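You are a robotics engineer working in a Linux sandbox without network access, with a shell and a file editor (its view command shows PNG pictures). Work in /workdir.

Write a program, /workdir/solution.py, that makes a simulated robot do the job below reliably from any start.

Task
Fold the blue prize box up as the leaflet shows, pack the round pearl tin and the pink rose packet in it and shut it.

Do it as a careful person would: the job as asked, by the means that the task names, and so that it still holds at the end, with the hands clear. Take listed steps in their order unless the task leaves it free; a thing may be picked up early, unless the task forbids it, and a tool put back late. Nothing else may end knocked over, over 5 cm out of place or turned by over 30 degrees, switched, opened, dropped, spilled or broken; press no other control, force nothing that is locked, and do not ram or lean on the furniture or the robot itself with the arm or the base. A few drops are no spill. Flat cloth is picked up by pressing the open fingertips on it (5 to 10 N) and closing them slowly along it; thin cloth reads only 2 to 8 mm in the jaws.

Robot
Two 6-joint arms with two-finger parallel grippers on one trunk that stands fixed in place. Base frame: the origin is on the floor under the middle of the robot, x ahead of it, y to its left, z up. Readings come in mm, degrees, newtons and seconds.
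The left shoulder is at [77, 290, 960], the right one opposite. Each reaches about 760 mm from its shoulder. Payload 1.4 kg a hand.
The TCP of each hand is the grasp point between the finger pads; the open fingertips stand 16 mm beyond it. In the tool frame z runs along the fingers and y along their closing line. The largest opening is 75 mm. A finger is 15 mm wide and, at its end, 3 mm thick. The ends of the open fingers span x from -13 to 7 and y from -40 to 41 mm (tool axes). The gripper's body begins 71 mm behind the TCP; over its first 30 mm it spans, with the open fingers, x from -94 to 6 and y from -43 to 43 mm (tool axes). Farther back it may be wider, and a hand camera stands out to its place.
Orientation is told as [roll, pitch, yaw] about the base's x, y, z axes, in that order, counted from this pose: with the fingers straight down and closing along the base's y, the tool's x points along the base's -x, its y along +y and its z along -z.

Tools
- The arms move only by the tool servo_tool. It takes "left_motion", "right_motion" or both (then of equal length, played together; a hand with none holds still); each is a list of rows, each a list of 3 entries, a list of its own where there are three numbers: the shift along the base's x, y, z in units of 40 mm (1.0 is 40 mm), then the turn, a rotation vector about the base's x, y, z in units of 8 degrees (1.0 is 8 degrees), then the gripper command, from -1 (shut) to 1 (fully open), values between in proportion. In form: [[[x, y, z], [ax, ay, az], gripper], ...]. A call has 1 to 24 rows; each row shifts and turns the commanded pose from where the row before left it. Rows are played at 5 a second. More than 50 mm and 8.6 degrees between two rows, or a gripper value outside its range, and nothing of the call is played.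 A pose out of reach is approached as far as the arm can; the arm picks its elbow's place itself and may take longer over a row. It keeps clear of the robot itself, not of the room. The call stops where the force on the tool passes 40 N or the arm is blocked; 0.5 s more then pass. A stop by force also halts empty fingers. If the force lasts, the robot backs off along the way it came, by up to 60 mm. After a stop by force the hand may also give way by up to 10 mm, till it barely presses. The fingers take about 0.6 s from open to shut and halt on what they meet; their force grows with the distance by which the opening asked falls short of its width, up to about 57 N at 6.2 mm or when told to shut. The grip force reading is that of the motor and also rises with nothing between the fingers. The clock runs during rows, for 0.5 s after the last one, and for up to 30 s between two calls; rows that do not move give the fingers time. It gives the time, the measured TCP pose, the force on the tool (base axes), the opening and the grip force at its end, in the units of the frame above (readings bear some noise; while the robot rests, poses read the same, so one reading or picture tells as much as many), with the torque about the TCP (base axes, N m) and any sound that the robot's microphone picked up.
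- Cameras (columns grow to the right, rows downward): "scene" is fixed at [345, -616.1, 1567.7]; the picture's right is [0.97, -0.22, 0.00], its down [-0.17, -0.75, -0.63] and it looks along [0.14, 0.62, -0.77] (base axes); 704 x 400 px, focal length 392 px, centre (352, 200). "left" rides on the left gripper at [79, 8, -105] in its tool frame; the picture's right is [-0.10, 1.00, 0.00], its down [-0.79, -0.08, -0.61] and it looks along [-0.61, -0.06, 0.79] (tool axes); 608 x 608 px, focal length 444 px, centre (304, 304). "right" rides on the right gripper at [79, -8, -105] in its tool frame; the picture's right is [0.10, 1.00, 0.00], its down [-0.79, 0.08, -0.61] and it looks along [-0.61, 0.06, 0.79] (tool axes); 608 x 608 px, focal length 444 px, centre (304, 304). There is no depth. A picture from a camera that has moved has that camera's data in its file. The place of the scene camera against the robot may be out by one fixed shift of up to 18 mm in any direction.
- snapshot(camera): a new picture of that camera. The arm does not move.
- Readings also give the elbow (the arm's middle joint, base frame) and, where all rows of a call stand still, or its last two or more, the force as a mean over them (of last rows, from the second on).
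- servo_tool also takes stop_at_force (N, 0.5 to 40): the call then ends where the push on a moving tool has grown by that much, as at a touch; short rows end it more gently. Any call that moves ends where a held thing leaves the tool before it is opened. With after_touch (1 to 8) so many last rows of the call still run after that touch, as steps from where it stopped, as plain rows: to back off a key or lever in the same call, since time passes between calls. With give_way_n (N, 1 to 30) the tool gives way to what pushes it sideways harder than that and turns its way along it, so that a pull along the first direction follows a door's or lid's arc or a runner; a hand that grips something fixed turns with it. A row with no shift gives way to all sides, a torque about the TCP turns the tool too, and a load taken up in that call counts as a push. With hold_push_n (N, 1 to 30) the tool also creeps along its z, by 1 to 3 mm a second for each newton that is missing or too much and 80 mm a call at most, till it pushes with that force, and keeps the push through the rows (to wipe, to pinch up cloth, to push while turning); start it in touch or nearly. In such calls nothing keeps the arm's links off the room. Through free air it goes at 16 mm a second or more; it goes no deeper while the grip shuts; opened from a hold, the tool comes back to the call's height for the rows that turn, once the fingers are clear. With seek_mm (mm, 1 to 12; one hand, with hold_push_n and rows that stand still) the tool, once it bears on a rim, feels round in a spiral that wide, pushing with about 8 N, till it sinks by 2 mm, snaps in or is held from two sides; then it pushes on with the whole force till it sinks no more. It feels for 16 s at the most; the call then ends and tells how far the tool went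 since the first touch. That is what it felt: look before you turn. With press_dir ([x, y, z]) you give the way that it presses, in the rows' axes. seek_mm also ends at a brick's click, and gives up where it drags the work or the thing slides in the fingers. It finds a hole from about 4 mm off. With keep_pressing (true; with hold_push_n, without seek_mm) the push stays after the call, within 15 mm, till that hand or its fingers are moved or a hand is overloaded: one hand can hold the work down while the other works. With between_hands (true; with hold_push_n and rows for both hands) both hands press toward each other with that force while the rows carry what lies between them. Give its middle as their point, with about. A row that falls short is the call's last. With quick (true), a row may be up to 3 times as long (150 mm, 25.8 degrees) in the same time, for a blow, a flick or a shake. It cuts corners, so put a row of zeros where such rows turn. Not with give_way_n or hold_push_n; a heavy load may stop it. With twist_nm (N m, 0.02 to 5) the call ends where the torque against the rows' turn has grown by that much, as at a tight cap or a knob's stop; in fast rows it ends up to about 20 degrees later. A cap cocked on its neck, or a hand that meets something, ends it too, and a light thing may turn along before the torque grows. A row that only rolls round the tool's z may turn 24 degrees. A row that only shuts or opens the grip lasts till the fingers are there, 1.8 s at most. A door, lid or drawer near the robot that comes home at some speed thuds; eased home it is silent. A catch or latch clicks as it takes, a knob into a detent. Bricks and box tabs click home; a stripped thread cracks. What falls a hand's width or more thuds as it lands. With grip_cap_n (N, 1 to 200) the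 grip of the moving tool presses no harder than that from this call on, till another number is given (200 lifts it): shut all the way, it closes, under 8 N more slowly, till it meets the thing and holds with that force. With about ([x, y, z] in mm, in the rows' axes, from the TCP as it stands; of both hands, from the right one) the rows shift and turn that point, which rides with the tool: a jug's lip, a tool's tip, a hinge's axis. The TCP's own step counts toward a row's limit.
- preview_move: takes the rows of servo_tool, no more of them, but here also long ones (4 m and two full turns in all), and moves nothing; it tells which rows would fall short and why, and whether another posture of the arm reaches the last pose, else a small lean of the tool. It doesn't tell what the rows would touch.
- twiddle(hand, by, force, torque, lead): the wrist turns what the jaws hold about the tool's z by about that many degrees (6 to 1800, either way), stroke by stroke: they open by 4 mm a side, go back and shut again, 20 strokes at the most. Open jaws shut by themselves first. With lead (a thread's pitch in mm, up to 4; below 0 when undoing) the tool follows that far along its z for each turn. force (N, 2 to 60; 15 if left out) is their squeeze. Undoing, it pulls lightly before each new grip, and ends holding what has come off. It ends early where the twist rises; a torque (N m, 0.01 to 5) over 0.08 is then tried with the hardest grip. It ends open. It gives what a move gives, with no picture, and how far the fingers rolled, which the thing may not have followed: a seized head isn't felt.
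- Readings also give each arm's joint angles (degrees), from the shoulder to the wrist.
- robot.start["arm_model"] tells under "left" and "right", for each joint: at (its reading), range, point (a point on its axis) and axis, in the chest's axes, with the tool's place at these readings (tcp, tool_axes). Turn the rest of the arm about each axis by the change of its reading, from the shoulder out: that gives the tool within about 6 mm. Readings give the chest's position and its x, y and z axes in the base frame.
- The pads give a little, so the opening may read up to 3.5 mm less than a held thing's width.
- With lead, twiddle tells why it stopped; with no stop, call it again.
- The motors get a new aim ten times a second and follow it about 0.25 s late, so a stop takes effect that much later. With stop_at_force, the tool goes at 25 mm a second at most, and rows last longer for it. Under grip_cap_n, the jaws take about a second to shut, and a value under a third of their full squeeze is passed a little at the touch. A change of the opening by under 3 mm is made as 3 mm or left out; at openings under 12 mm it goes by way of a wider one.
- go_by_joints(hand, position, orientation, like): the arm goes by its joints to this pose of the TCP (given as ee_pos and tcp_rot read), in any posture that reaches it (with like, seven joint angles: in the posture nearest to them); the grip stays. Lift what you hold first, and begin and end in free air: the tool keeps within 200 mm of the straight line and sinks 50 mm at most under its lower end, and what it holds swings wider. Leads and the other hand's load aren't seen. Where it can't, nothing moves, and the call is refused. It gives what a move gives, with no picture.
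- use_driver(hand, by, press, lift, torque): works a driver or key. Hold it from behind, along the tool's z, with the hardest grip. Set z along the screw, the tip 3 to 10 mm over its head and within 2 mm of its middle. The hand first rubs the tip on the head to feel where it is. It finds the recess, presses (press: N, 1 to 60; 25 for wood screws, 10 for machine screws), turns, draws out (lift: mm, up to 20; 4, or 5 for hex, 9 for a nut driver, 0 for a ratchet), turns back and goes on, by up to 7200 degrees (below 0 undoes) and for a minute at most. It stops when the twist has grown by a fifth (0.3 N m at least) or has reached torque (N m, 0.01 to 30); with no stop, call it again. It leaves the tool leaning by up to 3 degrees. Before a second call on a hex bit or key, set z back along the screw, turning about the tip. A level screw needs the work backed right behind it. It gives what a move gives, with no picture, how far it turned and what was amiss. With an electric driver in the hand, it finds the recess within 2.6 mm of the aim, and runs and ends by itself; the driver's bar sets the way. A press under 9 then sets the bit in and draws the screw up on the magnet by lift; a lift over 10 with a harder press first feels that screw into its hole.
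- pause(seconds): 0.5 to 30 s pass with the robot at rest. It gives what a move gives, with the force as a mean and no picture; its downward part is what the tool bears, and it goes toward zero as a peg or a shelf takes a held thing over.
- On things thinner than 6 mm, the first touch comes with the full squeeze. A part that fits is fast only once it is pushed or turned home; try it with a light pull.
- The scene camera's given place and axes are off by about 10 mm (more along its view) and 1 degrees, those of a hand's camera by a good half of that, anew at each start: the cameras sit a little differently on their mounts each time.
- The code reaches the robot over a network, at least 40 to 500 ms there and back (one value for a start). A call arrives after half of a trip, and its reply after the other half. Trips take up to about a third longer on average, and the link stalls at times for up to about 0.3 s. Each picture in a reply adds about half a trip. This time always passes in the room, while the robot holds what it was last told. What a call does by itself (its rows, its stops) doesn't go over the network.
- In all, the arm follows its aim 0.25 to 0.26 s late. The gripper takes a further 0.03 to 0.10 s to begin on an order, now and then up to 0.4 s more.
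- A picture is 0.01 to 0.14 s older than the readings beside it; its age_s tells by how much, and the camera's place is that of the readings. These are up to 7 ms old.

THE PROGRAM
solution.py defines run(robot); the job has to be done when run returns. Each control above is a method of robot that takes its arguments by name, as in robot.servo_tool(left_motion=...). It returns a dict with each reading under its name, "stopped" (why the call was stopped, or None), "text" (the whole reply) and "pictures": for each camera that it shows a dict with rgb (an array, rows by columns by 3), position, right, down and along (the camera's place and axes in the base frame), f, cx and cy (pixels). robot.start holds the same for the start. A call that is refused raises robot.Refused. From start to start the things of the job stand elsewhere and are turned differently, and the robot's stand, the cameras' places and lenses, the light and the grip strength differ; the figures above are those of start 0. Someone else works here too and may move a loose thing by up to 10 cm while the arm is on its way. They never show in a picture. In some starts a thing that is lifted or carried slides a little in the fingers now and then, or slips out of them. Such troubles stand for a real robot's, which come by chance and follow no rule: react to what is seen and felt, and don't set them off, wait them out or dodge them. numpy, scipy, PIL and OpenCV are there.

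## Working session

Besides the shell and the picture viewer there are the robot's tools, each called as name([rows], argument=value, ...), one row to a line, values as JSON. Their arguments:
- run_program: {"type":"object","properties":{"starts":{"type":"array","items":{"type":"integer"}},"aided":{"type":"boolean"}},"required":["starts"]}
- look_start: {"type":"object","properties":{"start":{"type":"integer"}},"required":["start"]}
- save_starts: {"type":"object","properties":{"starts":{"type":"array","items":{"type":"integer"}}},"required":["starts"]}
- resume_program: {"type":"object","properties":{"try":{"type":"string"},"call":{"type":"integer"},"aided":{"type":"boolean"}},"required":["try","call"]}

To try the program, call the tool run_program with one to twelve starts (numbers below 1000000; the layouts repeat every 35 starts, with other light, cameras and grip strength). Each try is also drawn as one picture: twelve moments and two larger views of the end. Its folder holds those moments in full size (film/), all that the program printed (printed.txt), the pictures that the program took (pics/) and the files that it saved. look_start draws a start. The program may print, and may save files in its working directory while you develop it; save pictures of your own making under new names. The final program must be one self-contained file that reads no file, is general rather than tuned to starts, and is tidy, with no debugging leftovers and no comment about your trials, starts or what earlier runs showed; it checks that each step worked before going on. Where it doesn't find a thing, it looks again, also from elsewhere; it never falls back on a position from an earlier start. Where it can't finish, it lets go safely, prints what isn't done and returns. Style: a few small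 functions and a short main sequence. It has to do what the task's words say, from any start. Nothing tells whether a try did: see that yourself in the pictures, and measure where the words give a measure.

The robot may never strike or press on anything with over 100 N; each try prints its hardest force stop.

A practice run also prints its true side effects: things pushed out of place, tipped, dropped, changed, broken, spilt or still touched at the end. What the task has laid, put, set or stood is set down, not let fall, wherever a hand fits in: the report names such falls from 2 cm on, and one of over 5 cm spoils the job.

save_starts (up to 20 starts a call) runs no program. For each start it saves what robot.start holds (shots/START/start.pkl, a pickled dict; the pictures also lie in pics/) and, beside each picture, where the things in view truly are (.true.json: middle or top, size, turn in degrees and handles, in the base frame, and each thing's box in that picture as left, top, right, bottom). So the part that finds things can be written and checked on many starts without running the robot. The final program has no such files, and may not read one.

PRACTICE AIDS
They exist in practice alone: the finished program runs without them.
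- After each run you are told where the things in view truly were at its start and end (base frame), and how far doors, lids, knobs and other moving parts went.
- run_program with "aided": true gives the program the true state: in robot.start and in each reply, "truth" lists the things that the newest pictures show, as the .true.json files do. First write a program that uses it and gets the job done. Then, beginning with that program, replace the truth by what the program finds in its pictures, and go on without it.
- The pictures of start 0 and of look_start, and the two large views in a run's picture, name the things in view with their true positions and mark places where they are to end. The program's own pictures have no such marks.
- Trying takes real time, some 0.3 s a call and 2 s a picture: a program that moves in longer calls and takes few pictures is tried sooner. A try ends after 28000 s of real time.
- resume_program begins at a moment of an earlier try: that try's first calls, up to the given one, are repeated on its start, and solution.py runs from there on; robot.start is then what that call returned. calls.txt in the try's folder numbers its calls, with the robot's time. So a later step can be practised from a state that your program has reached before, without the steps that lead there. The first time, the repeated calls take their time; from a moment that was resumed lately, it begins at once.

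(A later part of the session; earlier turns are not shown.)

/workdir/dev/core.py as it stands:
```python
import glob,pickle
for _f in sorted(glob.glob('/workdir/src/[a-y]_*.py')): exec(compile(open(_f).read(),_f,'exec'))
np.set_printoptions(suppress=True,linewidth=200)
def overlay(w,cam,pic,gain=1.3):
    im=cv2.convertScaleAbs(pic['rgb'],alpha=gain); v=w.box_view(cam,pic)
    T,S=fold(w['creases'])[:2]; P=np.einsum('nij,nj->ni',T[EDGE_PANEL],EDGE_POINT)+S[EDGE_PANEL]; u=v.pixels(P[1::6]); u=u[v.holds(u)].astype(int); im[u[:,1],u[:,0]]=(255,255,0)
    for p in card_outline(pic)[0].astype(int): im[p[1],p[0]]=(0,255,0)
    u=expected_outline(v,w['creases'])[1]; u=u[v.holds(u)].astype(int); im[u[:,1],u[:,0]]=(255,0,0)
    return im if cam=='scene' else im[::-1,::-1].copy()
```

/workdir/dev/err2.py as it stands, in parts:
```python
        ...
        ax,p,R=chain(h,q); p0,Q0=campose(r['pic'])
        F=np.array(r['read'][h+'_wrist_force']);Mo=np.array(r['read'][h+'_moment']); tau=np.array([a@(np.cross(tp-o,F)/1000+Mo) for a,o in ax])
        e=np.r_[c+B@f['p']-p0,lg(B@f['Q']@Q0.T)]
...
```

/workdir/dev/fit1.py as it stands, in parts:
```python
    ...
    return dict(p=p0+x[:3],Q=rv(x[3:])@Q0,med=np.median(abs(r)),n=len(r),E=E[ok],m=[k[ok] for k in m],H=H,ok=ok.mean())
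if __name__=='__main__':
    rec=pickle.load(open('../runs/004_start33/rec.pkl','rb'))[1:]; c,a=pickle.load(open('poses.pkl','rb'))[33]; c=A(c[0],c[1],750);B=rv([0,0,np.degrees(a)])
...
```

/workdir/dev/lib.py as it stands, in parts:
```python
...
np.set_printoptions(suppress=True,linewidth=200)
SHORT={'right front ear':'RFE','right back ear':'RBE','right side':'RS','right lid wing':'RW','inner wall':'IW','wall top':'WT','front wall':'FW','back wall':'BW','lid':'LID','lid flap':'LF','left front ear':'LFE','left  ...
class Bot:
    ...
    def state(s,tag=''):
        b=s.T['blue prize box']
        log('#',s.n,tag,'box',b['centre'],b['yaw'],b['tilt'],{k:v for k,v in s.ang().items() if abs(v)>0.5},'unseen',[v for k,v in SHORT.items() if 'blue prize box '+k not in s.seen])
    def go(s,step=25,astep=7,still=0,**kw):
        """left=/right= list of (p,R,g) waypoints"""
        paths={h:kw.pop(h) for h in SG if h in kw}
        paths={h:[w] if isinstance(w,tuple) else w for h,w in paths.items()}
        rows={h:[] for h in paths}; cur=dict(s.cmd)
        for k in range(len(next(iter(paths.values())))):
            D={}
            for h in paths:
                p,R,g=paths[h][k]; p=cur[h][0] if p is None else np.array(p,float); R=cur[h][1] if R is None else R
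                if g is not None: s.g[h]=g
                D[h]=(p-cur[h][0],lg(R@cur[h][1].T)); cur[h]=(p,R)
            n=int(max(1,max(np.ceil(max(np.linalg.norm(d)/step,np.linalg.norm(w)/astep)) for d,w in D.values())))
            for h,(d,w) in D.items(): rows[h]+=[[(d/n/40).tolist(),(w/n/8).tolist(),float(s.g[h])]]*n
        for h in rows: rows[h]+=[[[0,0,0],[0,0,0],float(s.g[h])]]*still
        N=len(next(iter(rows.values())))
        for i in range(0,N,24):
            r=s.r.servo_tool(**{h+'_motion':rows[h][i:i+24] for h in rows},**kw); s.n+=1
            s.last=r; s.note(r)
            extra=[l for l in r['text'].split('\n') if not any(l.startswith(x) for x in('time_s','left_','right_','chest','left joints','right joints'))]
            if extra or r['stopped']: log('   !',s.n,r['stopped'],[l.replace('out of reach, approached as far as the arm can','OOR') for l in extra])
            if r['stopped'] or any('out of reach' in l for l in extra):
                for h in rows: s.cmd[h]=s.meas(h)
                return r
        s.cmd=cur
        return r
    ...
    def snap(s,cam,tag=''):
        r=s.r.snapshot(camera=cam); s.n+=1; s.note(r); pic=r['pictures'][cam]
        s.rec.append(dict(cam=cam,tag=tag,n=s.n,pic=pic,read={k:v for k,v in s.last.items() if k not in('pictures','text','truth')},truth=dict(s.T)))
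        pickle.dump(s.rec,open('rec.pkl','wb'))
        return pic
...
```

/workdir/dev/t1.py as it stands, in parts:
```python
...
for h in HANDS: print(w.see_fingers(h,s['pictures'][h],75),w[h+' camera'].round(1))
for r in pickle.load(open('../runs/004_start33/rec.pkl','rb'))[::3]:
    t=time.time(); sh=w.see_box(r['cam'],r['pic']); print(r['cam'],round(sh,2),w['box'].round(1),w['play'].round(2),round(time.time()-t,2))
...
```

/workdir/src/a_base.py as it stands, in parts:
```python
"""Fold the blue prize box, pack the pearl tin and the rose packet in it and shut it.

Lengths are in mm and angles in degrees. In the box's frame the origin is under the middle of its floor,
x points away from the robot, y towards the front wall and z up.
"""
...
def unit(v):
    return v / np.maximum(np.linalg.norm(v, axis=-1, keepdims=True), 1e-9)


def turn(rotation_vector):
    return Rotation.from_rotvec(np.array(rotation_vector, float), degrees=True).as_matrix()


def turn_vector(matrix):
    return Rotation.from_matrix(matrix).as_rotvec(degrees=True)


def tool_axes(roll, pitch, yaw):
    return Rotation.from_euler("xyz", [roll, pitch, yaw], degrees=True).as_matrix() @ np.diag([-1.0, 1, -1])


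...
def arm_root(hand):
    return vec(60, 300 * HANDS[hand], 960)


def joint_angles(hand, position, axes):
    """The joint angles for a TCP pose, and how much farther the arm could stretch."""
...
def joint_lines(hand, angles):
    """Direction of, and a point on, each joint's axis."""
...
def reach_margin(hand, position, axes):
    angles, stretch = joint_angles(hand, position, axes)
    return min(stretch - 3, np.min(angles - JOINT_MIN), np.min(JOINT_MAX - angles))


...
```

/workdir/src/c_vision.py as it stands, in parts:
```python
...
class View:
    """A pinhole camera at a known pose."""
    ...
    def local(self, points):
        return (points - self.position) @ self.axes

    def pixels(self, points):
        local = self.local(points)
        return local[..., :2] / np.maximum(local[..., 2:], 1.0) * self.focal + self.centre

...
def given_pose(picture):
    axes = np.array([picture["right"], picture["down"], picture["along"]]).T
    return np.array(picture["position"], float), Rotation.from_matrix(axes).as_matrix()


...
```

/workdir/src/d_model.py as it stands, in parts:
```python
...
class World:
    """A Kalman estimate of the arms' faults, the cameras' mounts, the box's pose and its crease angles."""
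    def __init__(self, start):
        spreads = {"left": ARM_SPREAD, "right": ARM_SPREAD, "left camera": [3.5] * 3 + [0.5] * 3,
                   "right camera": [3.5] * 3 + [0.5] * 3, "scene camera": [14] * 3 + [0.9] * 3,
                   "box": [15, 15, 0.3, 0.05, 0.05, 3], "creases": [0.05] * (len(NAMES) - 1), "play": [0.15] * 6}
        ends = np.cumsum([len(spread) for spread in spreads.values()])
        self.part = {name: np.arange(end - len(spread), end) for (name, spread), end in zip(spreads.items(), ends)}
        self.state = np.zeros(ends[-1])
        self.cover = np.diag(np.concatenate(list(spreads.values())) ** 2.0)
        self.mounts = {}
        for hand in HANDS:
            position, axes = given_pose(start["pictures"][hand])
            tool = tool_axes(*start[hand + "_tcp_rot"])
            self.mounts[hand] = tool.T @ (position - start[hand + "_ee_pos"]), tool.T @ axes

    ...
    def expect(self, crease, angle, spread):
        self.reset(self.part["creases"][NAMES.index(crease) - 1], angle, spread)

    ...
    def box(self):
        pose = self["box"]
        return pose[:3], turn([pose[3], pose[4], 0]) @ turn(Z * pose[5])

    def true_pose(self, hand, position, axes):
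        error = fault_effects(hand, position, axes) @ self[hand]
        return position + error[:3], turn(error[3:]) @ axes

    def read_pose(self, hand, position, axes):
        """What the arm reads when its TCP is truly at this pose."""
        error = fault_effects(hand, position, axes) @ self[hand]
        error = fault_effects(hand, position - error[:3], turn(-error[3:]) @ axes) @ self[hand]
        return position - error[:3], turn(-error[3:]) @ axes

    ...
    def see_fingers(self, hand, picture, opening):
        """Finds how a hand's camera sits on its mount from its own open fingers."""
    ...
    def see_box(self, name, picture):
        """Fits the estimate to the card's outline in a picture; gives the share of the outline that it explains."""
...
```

```bash
cd /workdir; sed -i 's/\[3.5\] \* 3 + \[0.5\] \* 3/[4.5] * 3 + [0.6] * 3/g' src/d_model.py; cat > src/e_rig.py <<'EOF'
# ---------------------------------------------------------------- moving

class Rig:
    """The robot, moved by the true places of its fingertips."""

    def __init__(self, robot):
        self.robot, self.reading, self.world = robot, robot.start, World(robot.start)
        self.command = {hand: self.read(hand) for hand in HANDS}
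        self.grip = {hand: 1.0 for hand in HANDS}

    def read(self, hand):
        return np.array(self.reading[hand + "_ee_pos"]), tool_axes(*self.reading[hand + "_tcp_rot"])

    def tip(self, hand):
        """Where a hand's fingertips are and how it is turned, in the box's frame."""
        (position, axes), (origin, frame) = self.world.true_pose(hand, *self.read(hand)), self.world.box()
        return frame.T @ (position + axes @ TIP - origin), frame.T @ axes

    def to_command(self, hand, tip, axes):
        origin, frame = self.world.box()
        return self.world.read_pose(hand, origin + frame @ (tip - axes @ TIP), frame @ axes)

    def play(self, poses, pace=30, rest=0, **options):
        """Takes each given hand through its list of commanded TCP poses, pace mm a row."""
        rows, command = {hand: [] for hand in poses}, dict(self.command)
        for stage in zip(*poses.values()):
            moves = [(position - command[hand][0], turn_vector(axes @ command[hand][1].T))
                     for hand, (position, axes) in zip(poses, stage)]
            count = int(max(max(np.linalg.norm(shift) / pace, np.linalg.norm(spin) / 7) for shift, spin in moves)) + 1
            for hand, (shift, spin) in zip(poses, moves):
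                rows[hand] += [[(shift / count / 40).tolist(), (spin / count / 8).tolist(), self.grip[hand]]] * count
            command.update(zip(poses, stage))
        for hand in rows:
            rows[hand] += [[[0, 0, 0], [0, 0, 0], self.grip[hand]]] * rest
        for first in range(0, len(rows[hand]), 24):
            motions = {hand + "_motion": rows[hand][first:first + 24] for hand in rows}
            self.reading = self.robot.servo_tool(**motions, **options)
            if self.reading["stopped"] or "out of reach" in self.reading["text"]:
                self.command.update({hand: self.read(hand) for hand in rows})
                return False
        self.command = command
        return True

    def go(self, hand, *path, **options):
        return self.play({hand: [self.to_command(hand, np.array(tip, float), axes) for tip, axes in path]}, **options)

    def jaws(self, hand, opening):
        self.grip[hand] = opening / 37.5 - 1

    def picture(self, camera):
        return self.robot.snapshot(camera=camera)["pictures"][camera]

    def look(self, camera):
        return self.world.see_box(camera, self.picture(camera))


EOF
cat > dev/lab.py <<'EOF'
from core import *
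import copy
LOG=open('log.txt','w')
def log(*a): print(*[np.round(x,1) if isinstance(x,(np.ndarray,float)) else x for x in a],file=LOG,flush=True)
TN={'front':'front wall','rim':'wall top','inner':'inner wall','back':'back wall','lid':'lid','flap':'lid flap'}
SH={n:''.join(w[0] for w in n.split()).upper() if ' ' in n else n for n in NAMES}
class Spy:
    """wraps the robot: counts calls, keeps truth and pictures"""
    def __init__(s,robot): s.r=robot; s.start=robot.start; s.Refused=robot.Refused; s.n=0; s.T={}; s.rec=[]; s.note(robot.start); s.rig=None
    def note(s,r):
        for t in r.get('truth',[]): s.T[t['name']]=t
        s.seen={t['name'] for t in r.get('truth',[])}
    def __getattr__(s,name):
        def call(**k):
            r=getattr(s.r,name)(**k); s.n+=1; s.note(r)
            if name=='snapshot':
                with open('rec.pkl','ab') as f: pickle.dump(dict(cam=k['camera'],n=s.n,pic=r['pictures'][k['camera']],truth=dict(s.T),seen=s.seen,world=copy.deepcopy(s.rig.world.__dict__),grip=dict(s.rig.grip),reading={k:v for k,v in s.rig.reading.items() if k not in('pictures','truth')}),f)
            elif name!='preview_move':
                extra=[l.replace('out of reach, approached as far as the arm can','OOR') for l in r['text'].split('\n') if not any(l.startswith(x) for x in('time_s','left_','right_','chest','left joints','right joints'))]
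                if extra or r['stopped']: log('   !',s.n,r['stopped'],extra)
            return r
        return call
def true_angles(T,seen=None):
    mir=abs(T['blue prize box']['yaw'])<90; out={}
    for n in NAMES[1:]:
        t=TN.get(n) or n.replace('far','right' if mir else 'left').replace('near ','left ' if mir else 'right ').replace('wing','lid wing')
        t='blue prize box '+t
        if t in (seen if seen is not None else T): out[n]=T[t]['now']
    return out
def true_box(T):
    b=T['blue prize box']; mir=abs(b['yaw'])<90
    return vec(b['centre'][0],-b['centre'][1],-b['yaw']) if mir else vec(b['centre'][0],b['centre'][1],b['yaw']%360-180)
def show(rig,hand=None,tag=''):
    spy=rig.robot
    while not isinstance(spy,Spy): spy=spy.robot
    a=[spy.n,tag]
    for h in ([hand] if isinstance(hand,str) else hand or []):
        B=rig.world.box()[1]; a+=[h[0],rig.tip(h)[0],'m-c',B.T@(rig.read(h)[0]-rig.command[h][0]),'F',(B.T@rig.reading[h+'_wrist_force']).round().astype(int)]
    if 'blue prize box' in spy.T:
        b=spy.T['blue prize box']; a+=['box',true_box(spy.T).astype(int)]+([('tilt',b['tilt'],b['centre'][2])] if b['tilt'] or b['centre'][2]>752 else [])+[' '.join(f'{SH[k]}={v:.0f}' for k,v in true_angles(spy.T,spy.seen).items() if abs(v)>.5)]
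    log(*a)
def sync(rig):
    """box pose and creases from truth"""
    spy=rig.robot; rig.world.state[rig.world.part['box'][[0,1,5]]]=true_box(spy.T)+rig.bias
    for k,v in true_angles(spy.T).items(): rig.world.expect(k,v,.3)
def save(rig,name):
    pickle.dump(dict(world=rig.world.__dict__,T=rig.robot.T,**{k:v for k,v in rig.__dict__.items() if k not in('robot','reading','world')}),open(name+'.pkl','wb')); log('SAVED',name,'call',rig.robot.n)
def begin(robot,path=None,n=0):
    spy=Spy(robot)
    if path:
        d=pickle.load(open(path,'rb')); rig=Rig.__new__(Rig); rig.world=World.__new__(World); rig.world.__dict__=d.pop('world'); spy.T={**d.pop('T'),**spy.T}; rig.__dict__.update(d); rig.robot=spy; rig.reading=robot.start; spy.rig=rig; spy.n=n
        return rig
    rig=Rig(spy); spy.rig=rig; w=rig.world; t=true_box(spy.T); w.state[w.part['box']]=(t[0],t[1],750,0,0,t[2])
    views={'left':[((-20,170,150),(-10,5,-40)),((30,110,110),(-25,10,10)),((-60,150,80),(0,-5,-80)),((-60,110,90),(-10,10,0))],
           'right':[((-20,-170,150),(10,5,40)),((30,-120,110),(25,10,-10)),((-60,-150,80),(0,-5,80)),((-60,-130,90),(10,10,0))]}
    for k in range(4):
        P={}
        for h in HANDS:
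            p,R=rig.to_command(h,vec(*views[h][k][0]),tool_axes(*views[h][k][1]))
            while reach_margin(h,p,R)<3: p=p+5*unit((arm_root(h)-p)*(1,1,0))
            P[h]=[(p,R)]
        rig.play(P,rest=2)
        for h in HANDS:
            pic=rig.picture(h)
            if k<2: w.see_fingers(h,pic,75)
            s=w.see_box(h,pic)
            if s<.7: log('share',h,k,s)
    rig.bias=w['box'][[0,1,5]]-t; log('bias',rig.bias)
    for h in HANDS: rig.jaws(h,0)
    save(rig,'cal'); return rig
EOF
cat > solution.py <<'EOF'
import sys; sys.path.insert(0,'/workdir/dev')
from lab import *
def run(robot):
    g=begin(robot)
    RR=tool_axes(25,-5,0); RL=turn([0,-35,0])@tool_axes(0,0,-90)
    g.go('right',((0,-50,30),RR),rest=3); g.go('left',((-160,40,30),RL)); show(g,'left')
    for k in range(2): g.go('left',((-160,40,30),RL),rest=4); show(g,'left','wait')
    for z in (20,10,5,0,-4): g.go('left',((-160,40,z),RL),rest=1); show(g,'left',z)
    for z in (5,-5,-25): g.go('right',((0,-50,z),RR),rest=1); show(g,'right',z)
    for x in(145,135,128): g.go('left',((-x,40,-4),RL),rest=1); show(g,'left',x)
    g.picture('left')
    for x,z in((127,3),(126,7),(125,11),(123,15),(120,20),(110,28),(100,32),(90,32)):
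        g.go('left',((-x,40,z),RL),pace=4); show(g,'left',z)
    g.picture('left')
    g.go('left',((-145,40,30),RL),pace=6); show(g,'left','released')
    g.go('left',((-145,40,30),RL),rest=22); show(g,'left','later')
    g.picture('left')
    for x in(80,68):
        g.go('left',((-120,40,28),RL),((-x,40,28),RL),pace=6); show(g,'left','over')
        g.go('left',((-135,40,28),RL),pace=6); show(g,'left','released')
    g.picture('scene')
EOF
```

```text
(no output)
```

run_program(starts=[15], aided=true)

```text
start 15: the program ran to its end; ended at 71 s after 45 calls; force stops 0; side effects: prize box is still touched; picture: runs/009_start15/film.png
truly, at the start (base frame, mm): blue prize box middle [461.0, -76.0, 751.0], turned -175.0 degrees; round pearl tin middle [360.0, 229.0, 760.0], turned 10.0 degrees; blue prize box inside top [461.0, -78.0, 753.0], turned -175.0 degrees; pink rose packet middle [588.0, -475.0, 760.0], turned -86.0 degrees; blue prize box right back ear middle [355.0, -191.0, 751.0], turned to 0.0 degrees (shut 90.0, open 0.0); blue prize box right front ear middle [337.0, 21.0, 751.0], turned to -0.0 degrees (shut 90.0, open 0.0); blue prize box right lid wing middle [375.0, -294.0, 751.0], turned to 0.0 degrees (shut 90.0, open 0.0); blue prize box right side middle [346.0, -86.0, 751.0], turned to 0.0 degrees (shut 90.0, open 0.0); blue prize box back wall middle [470.0, -181.0, 751.0], turned to -0.0 degrees (shut 90.0, open 0.0); blue prize box lid middle [479.0, -281.0, 751.0], turned to 0.0 degrees (shut 90.0, open 0.0); blue prize box wall top middle [449.0, 57.0, 751.0], turned to -0.0 degrees (shut 90.0, open 0.0); blue prize box inner wall middle [447.0, 84.0, 751.0], turned to 0.0 degrees (shut 90.0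, open 0.0); blue prize box front wall middle [452.0, 30.0, 751.0], turned to -0.0 degrees (shut 90.0, open 0.0); blue prize box lid flap middle [488.0, -377.0, 751.0], turned to 0.0 degrees (shut 90.0, open 0.0); blue prize box left back ear middle [585.0, -170.0, 751.0], turned to 0.0 degrees (shut 90.0, open 0.0); blue prize box left lid wing middle [585.0, -275.0, 751.0], turned to 0.0 degrees (shut 90.0, open 0.0)
truly, at the end (base frame, mm): blue prize box middle [466.0, -73.0, 751.0], turned -176.0 degrees; round pearl tin middle [360.0, 229.0, 760.0], turned 10.0 degrees; blue prize box inside top [466.0, -74.0, 753.0], turned -176.0 degrees; pink rose packet middle [588.0, -475.0, 760.0], turned -86.0 degrees; blue prize box back wall middle [473.0, -178.0, 751.0], turned to 0.0 degrees (shut 90.0, open 0.0); blue prize box right side middle [351.0, -80.0, 752.0], turned to 0.1 degrees (shut 90.0, open 0.0); blue prize box right front ear middle [344.0, 27.0, 752.0], turned to -0.0 degrees (shut 90.0, open 0.0); blue prize box left back ear middle [588.0, -171.0, 752.0], turned to 0.0 degrees (shut 90.0, open 0.0); blue prize box right back ear middle [357.0, -185.0, 752.0], turned to 0.1 degrees (shut 90.0, open 0.0); blue prize box left side middle [582.0, -66.0, 752.0], turned to 0.0 degrees (shut 90.0, open 0.0); blue prize box lid middle [479.0, -279.0, 751.0], turned to -0.0 degrees (shut 90.0, open 0.0); blue prize box front wall middle [460.0, 33.0, 752.0], turned to 0.0 degrees (shut 90.0, open 0.0); blue prize box left lid wing middle [584.0, -275.0, 751.0], turned to -0.0 degrees (shut 90.0, open 0.0); blue prize box wall top middle [458.0, 60.0, 752.0], turned to 0.0 degrees (shut 90.0, open 0.0); blue prize box right lid wing middle [374.0, -288.0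, 752.0], turned to 0.0 degrees (shut 90.0, open 0.0); blue prize box inner wall middle [456.0, 87.0, 752.0], turned to -0.0 degrees (shut 90.0, open 0.0)
truly, parts that move: blue prize box right back ear turns from 90 (shut) to 0 (open) degrees: 0 at the start, 0 to 0.1 on the way, 0.1 at the end; blue prize box right front ear turns from 90 (shut) to 0 (open) degrees: -0 at the start, -0 to -0 on the way, -0 at the end; blue prize box right lid wing turns from 90 (shut) to 0 (open) degrees: 0 at the start, 0 to 0 on the way, 0 at the end; blue prize box right side turns from 90 (shut) to 0 (open) degrees: 0 at the start, 0 to 0.1 on the way, 0.1 at the end; blue prize box back wall turns from 90 (shut) to 0 (open) degrees: -0 at the start, -0 to 0.1 on the way, 0 at the end; blue prize box lid turns from 90 (shut) to 0 (open) degrees: 0 at the start, -0.1 to 0 on the way, -0 at the end; blue prize box wall top turns from 90 (shut) to 0 (open) degrees: -0 at the start, -0 to -0 on the way, 0 at the end; blue prize box inner wall turns from 90 (shut) to 0 (open) degrees: 0 at the start, 0 to 0 on the way, -0 at the end
```

```bash
bash /workdir/dev/L
```

```text
bias [-7.1 7.7 0.4]
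SAVED cal call 12
14 l [-160.2 42.9 27.9] m-c [-0.1 2.9 -2.3] F [ 1 -6 -1] box [461 -76 5] 
15 wait l [-160.3 43.3 27.5] m-c [-0.1 3.2 -2.7] F [ 0 -2 0] box [461 -76 5] 
16 wait l [-160.4 43.3 27.6] m-c [-0.2 3.2 -2.6] F [ 0 -2 -1] box [461 -76 5] 
17 20 l [-159.9 40. 23. ] m-c [0. 0.2 3.2] F [0 0 0] box [461 -76 5] 
18 10 l [-160.4 41.5 11.2] m-c [-0.4 1.6 1.3] F [0 0 0] box [461 -76 5] 
19 5 l [-160.1 41.1 6.2] m-c [-0.1 1.3 1.2] F [0 1 1] box [461 -76 5] 
20 0 l [-160. 40.9 5.1] m-c [-0. 1.1 5.2] F [-1 1 3] box [461 -76 5] 
21 -4 l [-159.7 41.1 4.9] m-c [0.2 1.3 9. ] F [-2 2 4] box [461 -76 5] 
22 5 r [ 1.6 -50.8 6.7] m-c [ 1.6 -0.7 1.8] F [ 0 -1 0] box [461 -76 5] 
23 -5 r [ 1.9 -50.8 2.8] m-c [ 1.8 -0.8 7.9] F [ 0 -1 3] box [461 -76 5] 
24 -25 r [ 2. -50.3 1.2] m-c [ 1.9 -0.5 26.2] F [-3 -3 10] box [461 -76 5] 
25 145 l [-154.6 40.7 4.9] m-c [-10. 1. 8.8] F [-3 6 2] box [461 -76 5] 
26 135 l [-143.2 41.7 4.9] m-c [-8.6 1.9 8.7] F [-4 3 5] box [461 -75 5] 
27 128 l [-137.1 39.5 4.7] m-c [-9.5 -0.2 8.6] F [-5 0 4] box [462 -75 5] 
29 3 l [-136.5 39.2 5.4] m-c [-9.7 -0.6 2.2] F [-3 -3 0] box [462 -75 5] 
30 7 l [-134.9 39.7 5.1] m-c [-9. -0.1 -2. ] F [-3 2 1] box [463 -74 4] 
31 11 l [-134.1 40.3 5.6] m-c [-9.2 0.4 -5.6] F [-3 0 1] box [464 -74 4] 
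32 15 l [-131.5 43.3 6.2] m-c [-8.2 3.3 -9.1] F [-3 -1 0] box [466 -73 4] 
33 20 l [-124.1 42. 13.6] m-c [-3.8 2. -6.5] F [ 0 0 -2] box [466 -73 4] 
34 28 l [-113.9 41.2 22.5] m-c [-3.7 1.3 -5.6] F [ 0 0 -1] box [466 -73 4] 
35 32 l [-103. 42.2 26.8] m-c [-2.9 2.3 -5.3] F [ 0 -3 -1] box [466 -73 4] 
36 32 l [-92.2 41. 31.5] m-c [-2.3 1.2 -0.6] F [-1 7 0] box [466 -73 4] 
38 released l [-144.5 40. 26.8] m-c [ 0.4 0. -3.3] F [ 1 -8 -3] box [466 -73 4] 
39 later l [-144.6 40.3 26.4] m-c [ 0.4 0.3 -3.7] F [ 1 -2 -1] box [466 -73 4] 
41 over l [-81.1 40.6 29.7] m-c [-1.3 0.7 1.6] F [-1 4 1] box [466 -73 4] 
42 released l [-134.7 42. 25.1] m-c [ 0.3 1.9 -3.1] F [ 1 -3 -1] box [466 -73 4] 
43 over l [-69. 40.3 29.5] m-c [-1.1 0.4 1.5] F [-1 3 0] box [466 -73 4] 
44 released l [-134.7 39.7 24.1] m-c [ 0.3 -0.3 -4. ] F [ 1 -3 -3] box [466 -73 4] 
```

```bash
cd /workdir; cat > dev/ov.py <<'EOF'
# usage: ov.py run|- cols scale mode(raw|ov|fit) n1 n2 ...
import sys
from core import *
def load(run):
    D=sorted(glob.glob('/workdir/runs/'+('' if run=='-' else run)+'*'))[-1]; rec=[]
    with open(D+'/rec.pkl','rb') as f:
        while True:
            try: rec.append(pickle.load(f))
            except EOFError: return rec
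def world(r): w=World.__new__(World); w.__dict__=pickle.loads(pickle.dumps(r['world'])); return w
def montage(ims,cols,sc,out='/workdir/pics/a.png'):
    ims=[cv2.resize(i,None,fx=sc,fy=sc,interpolation=cv2.INTER_AREA if sc<1 else cv2.INTER_CUBIC) for i in ims]; H=max(i.shape[0] for i in ims);W=max(i.shape[1] for i in ims)
    M=np.zeros((H*((len(ims)+cols-1)//cols),W*min(cols,len(ims)),3),'u1')
    for k,i in enumerate(ims): M[k//cols*H:k//cols*H+i.shape[0],k%cols*W:k%cols*W+i.shape[1]]=i
    cv2.imwrite(out,M[...,::-1])
if __name__=='__main__':
    rec=load(sys.argv[1]); ns=[int(a) for a in sys.argv[5:]]; ims=[]
    for r in rec:
        if ns and r['n'] not in ns: continue
        w=world(r)
        if sys.argv[4]=='fit': print(r['n'],w.see_box(r['cam'],r['pic']),w['creases'].round())
        im=overlay(w,r['cam'],r['pic']) if sys.argv[4]!='raw' else cv2.convertScaleAbs(r['pic']['rgb'] if r['cam']=='scene' else r['pic']['rgb'][::-1,::-1],alpha=1.4)
        cv2.putText(im,f"{r['n']} {r['cam']}",(3,22),0,.8,(255,255,0),2); ims.append(im)
    montage(ims,int(sys.argv[2]),float(sys.argv[3]))
EOF
cd dev; python3 ov.py - 3 0.8 raw 28 45
```

```text
(no output)
```

View /workdir/pics/a.png

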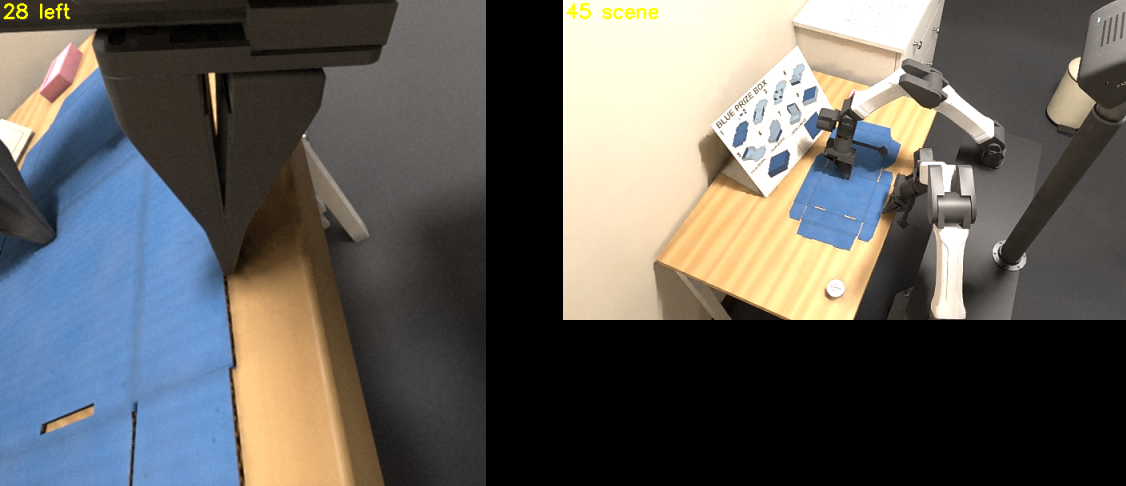

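```bash
cd /workdir; cat > solution.py <<'EOF'
import sys; sys.path.insert(0,'/workdir/dev')
from lab import *
def run(robot):
    g=begin(robot,'/workdir/runs/009_start15/cal.pkl',12)
    RR=tool_axes(30,0,0); RL=turn([-15,0,0])@turn([0,-15,0])@tool_axes(0,0,-90)
    g.go('right',((10,10,30),RR),((10,10,0),RR),rest=2); g.go('right',((10,10,-45),RR),rest=1); show(g,'right')
    g.jaws('left',40)
    g.go('left',((-135,20,40),RL),((-135,20,10),RL),rest=1); show(g,'left')
    g.go('left',((-135,20,2),RL),rest=1); show(g,'left')
    for x in(120,105): g.go('left',((-x,20,2),RL),rest=1); show(g,'left',x)
    g.picture('left')
    for x,z in((103,8),(103,12),(103,16),(103,20),(103,24),(102,28),(100,32)):
        g.go('left',((-x,20,z),RL),pace=4); show(g,'left',z)
    g.picture('left')
    g.go('left',((-135,20,32),RL),pace=6); show(g,'left','released')
    g.go('left',((-135,20,32),RL),rest=22); show(g,'left','later')
    g.picture('left'); save(g,'a')
EOF
```

```text
(no output)
```

resume_program(try="009_start15", call=12, aided=true)

```text
start 15: the program ran to its end; ended at 37 s after 18 calls; force stops 0; side effects: prize box is still touched; picture: runs/010_start15/film.png
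truly, at the start (base frame, mm): blue prize box middle [461.0, -76.0, 751.0], turned -175.0 degrees; round pearl tin middle [360.0, 229.0, 760.0], turned 10.0 degrees; blue prize box inside top [461.0, -78.0, 753.0], turned -175.0 degrees; pink rose packet middle [588.0, -475.0, 760.0], turned -86.0 degrees; blue prize box right back ear middle [355.0, -191.0, 751.0], turned to 0.0 degrees (shut 90.0, open 0.0); blue prize box right front ear middle [337.0, 21.0, 751.0], turned to -0.0 degrees (shut 90.0, open 0.0); blue prize box right lid wing middle [375.0, -294.0, 751.0], turned to 0.0 degrees (shut 90.0, open 0.0); blue prize box right side middle [346.0, -86.0, 751.0], turned to 0.0 degrees (shut 90.0, open 0.0); blue prize box back wall middle [470.0, -181.0, 751.0], turned to -0.0 degrees (shut 90.0, open 0.0); blue prize box lid middle [479.0, -281.0, 751.0], turned to 0.0 degrees (shut 90.0, open 0.0); blue prize box wall top middle [449.0, 57.0, 751.0], turned to -0.0 degrees (shut 90.0, open 0.0); blue prize box inner wall middle [447.0, 84.0, 751.0], turned to 0.0 degrees (shut 90.0, open 0.0); blue prize box front wall middle [452.0, 30.0, 751.0], turned to -0.0 degrees (shut 90.0, open 0.0); blue prize box lid flap middle [488.0, -377.0, 751.0], turned to 0.0 degrees (shut 90.0, open 0.0); blue prize box left back ear middle [585.0, -170.0, 751.0], turned to 0.0 degrees (shut 90.0, open 0.0); blue prize box left lid wing middle [585.0, -275.0, 751.0], turned to 0.0 degrees (shut 90.0, open 0.0)
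truly, at the end (base frame, mm): blue prize box middle [464.0, -71.0, 751.0], turned -175.0 degrees; round pearl tin middle [360.0, 229.0, 760.0], turned 10.0 degrees; blue prize box inside top [465.0, -72.0, 753.0], turned -175.0 degrees; pink rose packet middle [588.0, -475.0, 760.0], turned -86.0 degrees; blue prize box right side middle [349.0, -80.0, 752.0], turned to 0.1 degrees (shut 90.0, open 0.0); blue prize box right front ear middle [340.0, 27.0, 752.0], turned to 0.0 degrees (shut 90.0, open 0.0); blue prize box left side middle [580.0, -61.0, 752.0], turned to 0.1 degrees (shut 90.0, open 0.0); blue prize box back wall middle [473.0, -176.0, 751.0], turned to 0.0 degrees (shut 90.0, open 0.0); blue prize box front wall middle [456.0, 35.0, 752.0], turned to 0.0 degrees (shut 90.0, open 0.0); blue prize box wall top middle [453.0, 62.0, 752.0], turned to -0.0 degrees (shut 90.0, open 0.0); blue prize box left back ear middle [588.0, -166.0, 752.0], turned to 0.2 degrees (shut 90.0, open 0.0); blue prize box left front ear middle [571.0, 46.0, 752.0], turned to 0.0 degrees (shut 90.0, open 0.0); blue prize box inner wall middle [451.0, 89.0, 752.0], turned to -0.0 degrees (shut 90.0, open 0.0); blue prize box right back ear middle [358.0, -185.0, 752.0], turned to 0.2 degrees (shut 90.0, open 0.0); blue prize box lid middle [481.0, -276.0, 752.0], turned to -0.0 degrees (shut 90.0, open 0.0); blue prize box left lid wing middle [587.0, -271.0, 752.0], turned to 0.0 degrees (shut 90.0, open 0.0)
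truly, parts that move: blue prize box right back ear turns from 90 (shut) to 0 (open) degrees: 0 at the start, 0 to 0.2 on the way, 0.2 at the end; blue prize box right front ear turns from 90 (shut) to 0 (open) degrees: -0 at the start, -0 to -0 on the way, 0 at the end; blue prize box right lid wing turns from 90 (shut) to 0 (open) degrees: 0 at the start, 0 to 0 on the way, 0 at the end; blue prize box right side turns from 90 (shut) to 0 (open) degrees: 0 at the start, 0 to 0.1 on the way, 0.1 at the end; blue prize box back wall turns from 90 (shut) to 0 (open) degrees: -0 at the start, -0 to -0 on the way, 0 at the end; blue prize box lid turns from 90 (shut) to 0 (open) degrees: 0 at the start, 0 to 0 on the way, -0 at the end; blue prize box wall top turns from 90 (shut) to 0 (open) degrees: -0 at the start, -0 to -0 on the way, -0 at the end; blue prize box inner wall turns from 90 (shut) to 0 (open) degrees: 0 at the start, 0 to 0 on the way, -0 at the end
```

```bash
bash /workdir/dev/L
```

```text
14 r [16.1 13.3 0.7] m-c [ 5.9 2.7 45.1] F [-5 -6 14] box [464 -71 5] 
 ! 15 None ['left hand OOR: row 10 (row 10: the arm would meet the other arm; short by 6.0 mm and 5.0 degrees)']
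15 l [-112.4 55.2 53.7] m-c [0. 0. 0.] F [ 1 -2 0] box [464 -71 5] 
 ! 16 None ['left hand OOR: row 1 (row 1: the arm would meet the other arm; short by 13.0 mm and 6.0 degrees)']
16 l [-112.8 54.9 53.2] m-c [0. 0. 0.] F [ 0 -1 0] box [464 -71 5] 
 ! 17 None ['left hand OOR: row 1 (row 1: the arm would meet the other arm; short by 13.0 mm and 6.0 degrees)']
17 120 l [-112.7 54.9 53.3] m-c [0. 0. 0.] F [ 0 0 -1] box [464 -71 5] 
 ! 18 None ['left hand OOR: row 1 (row 1: the arm would meet the other arm; short by 12.0 mm and 6.0 degrees)']
18 105 l [-112.7 54.9 53.4] m-c [0. 0. 0.] F [ 1 -1 0] box [464 -71 5] 
 ! 20 None ['left hand OOR: row 1 (row 1: the arm would meet the other arm; short by 4.0 mm and 2.0 degrees)']
20 8 l [-112.7 54.9 53.4] m-c [0. 0. 0.] F [0 0 0] box [464 -71 5] 
 ! 21 None ['left hand OOR: row 1 (row 1: the arm would meet the other arm; short by 4.0 mm and 2.0 degrees)']
21 12 l [-112.7 54.9 53.4] m-c [0. 0. 0.] F [ 0 -1 0] box [464 -71 5] 
 ! 22 None ['left hand OOR: row 1 (row 1: the arm would meet the other arm; short by 4.0 mm and 2.0 degrees)']
22 16 l [-112.7 54.9 53.4] m-c [0. 0. 0.] F [ 2 -1 0] box [464 -71 5] 
 ! 23 None ['left hand OOR: row 1 (row 1: the arm would meet the other arm; short by 4.0 mm and 3.0 degrees)']
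23 20 l [-112.8 54.9 53.4] m-c [0. 0. 0.] F [ 1 -1 0] box [464 -71 5] 
 ! 24 None ['left hand OOR: row 1 (row 1: the arm would meet the other arm; short by 4.0 mm and 3.0 degrees)']
24 24 l [-112.8 54.9 53.4] m-c [0. 0. 0.] F [ 1 -2 0] box [464 -71 5] 
 ! 25 None ['left hand OOR: row 1 (row 1: the arm would meet the other arm; short by 3.0 mm and 3.0 degrees)']
25 28 l [-112.8 54.8 53.4] m-c [0. 0. 0.] F [ 0 -2 0] box [464 -71 5] 
 ! 26 None ['left hand OOR: row 1 (row 1: the arm would meet the other arm; short by 4.0 mm and 3.0 degrees)']
26 32 l [-112.8 54.8 53.5] m-c [0. 0. 0.] F [ 1 -1 -1] box [464 -71 5] 
 ! 28 None ['left hand OOR: row 1 (row 1: the arm would meet the other arm; short by 5.0 mm and 3.0 degrees)']
28 released l [-112.8 54.8 53.5] m-c [0. 0. 0.] F [ 0 -1 1] box [464 -71 5] 
 ! 29 None ['left hand OOR: row 1 (row 1: the arm would meet the other arm; short by 10.0 mm and 6.0 degrees)']
29 later l [-112.8 54.8 53.5] m-c [0. 0. 0.] F [ 0 -1 -1] box [464 -71 5] 
SAVED a call 30
```

```bash
cd /workdir/dev; cat > body.py <<'EOF'
from core import *
from scipy.spatial import ConvexHull
import itertools
def boxpts(x,y,z): return np.array(list(itertools.product(x,y,z)),float)
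def cyl(a,b,r,n=10):
    d=unit(b-a); u=unit(np.cross(d,vec(.31,.57,.76))); v=np.cross(d,u); t=np.arange(n)*2*np.pi/n; c=r*(np.outer(np.cos(t),u)+np.outer(np.sin(t),v)); return np.r_[a+c,b+c]
def hand_parts(h,opening):
    P={}
    for s in(1,-1):
        P['tip%+d'%s]=(np.r_[boxpts((-3,6),(0,2.2),(16,)),boxpts((-22,6),(0,6.4),(-3,))]+Y*opening/2)*(1,s,1)
        P['fin%+d'%s]=(np.r_[boxpts((-22,6),(0,6.4),(-3,)),boxpts((-80,4),(3,22),(-56,))]+Y*opening/2)*(1,s,1)
        P['car%+d'%s]=(boxpts((-82,4),(0,24),(-56,-71))+Y*opening/2)*(1,s,1)
    P['body']=boxpts((-92,4),(-43,43),(-71,-88)); P['mot']=cyl(vec(-44,0,-88),vec(-44,0,-195),29)
    P['rod']=cyl(vec(-20,0,-118),vec(85,8*HANDS[h],-112),6); P['cam']=boxpts((-11,11),(-11,11),(-11,11))@turn([0,-38,0]).T+vec(87,8*HANDS[h],-115)
    return P
def arm_parts(h,p,R,opening=0):
    P={k:v@R.T+p for k,v in hand_parts(h,opening).items()}
    d,o=joint_lines(h,joint_angles(h,p,R)[0]); a5=d[4]*HANDS[h]
    P['j5']=cyl(o[4]+30*a5,o[4]+82*a5,30); P['j4']=cyl(o[3]-35*d[3],o[3]+35*d[3],31); P['l4']=np.r_[cyl(o[3]-33*d[3],o[3]+33*d[3],22),cyl(o[4]+30*a5,o[4]+45*a5,30)]
    f=unit(o[3]-o[2]); f=turn(d[2]*13.76)@f
    P['fore']=cyl(o[3],o[3]-245*f,27); P['elb']=np.r_[cyl(o[2]-45*d[2],o[2]+45*d[2],33),cyl(o[3]-200*f,o[3]-245*f,30)]; P['up']=cyl(o[1],o[2],30)
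    return P
BEAM=boxpts((-100,150),(-390,390),(845,893))
def draw(im,view,parts,col):
    for P in parts:
        if (view.local(P)[:,2]>10).all(): cv2.polylines(im,[cv2.convexHull(view.pixels(P).astype('i4'))],True,col,1)
if __name__=='__main__':
    from ov import montage
    ims=[]
    for i in (4,10,3,30):
        s=pickle.load(open(f'../shots/{i}/start.pkl','rb')); pic=s['pictures']['scene']; v=View(pic,*given_pose(pic)); im=cv2.convertScaleAbs(pic['rgb'],alpha=1.5)
        for h in HANDS: draw(im,v,arm_parts(h,np.array(s[h+'_ee_pos']),tool_axes(*s[h+'_tcp_rot']),75).values(),(0,255,0))
        draw(im,v,[BEAM,BEAM[1::2]],(255,0,0)); ims.append(im)
    montage(ims,2,1.3)
EOF
python3 body.py
```

```text
(no output)
```

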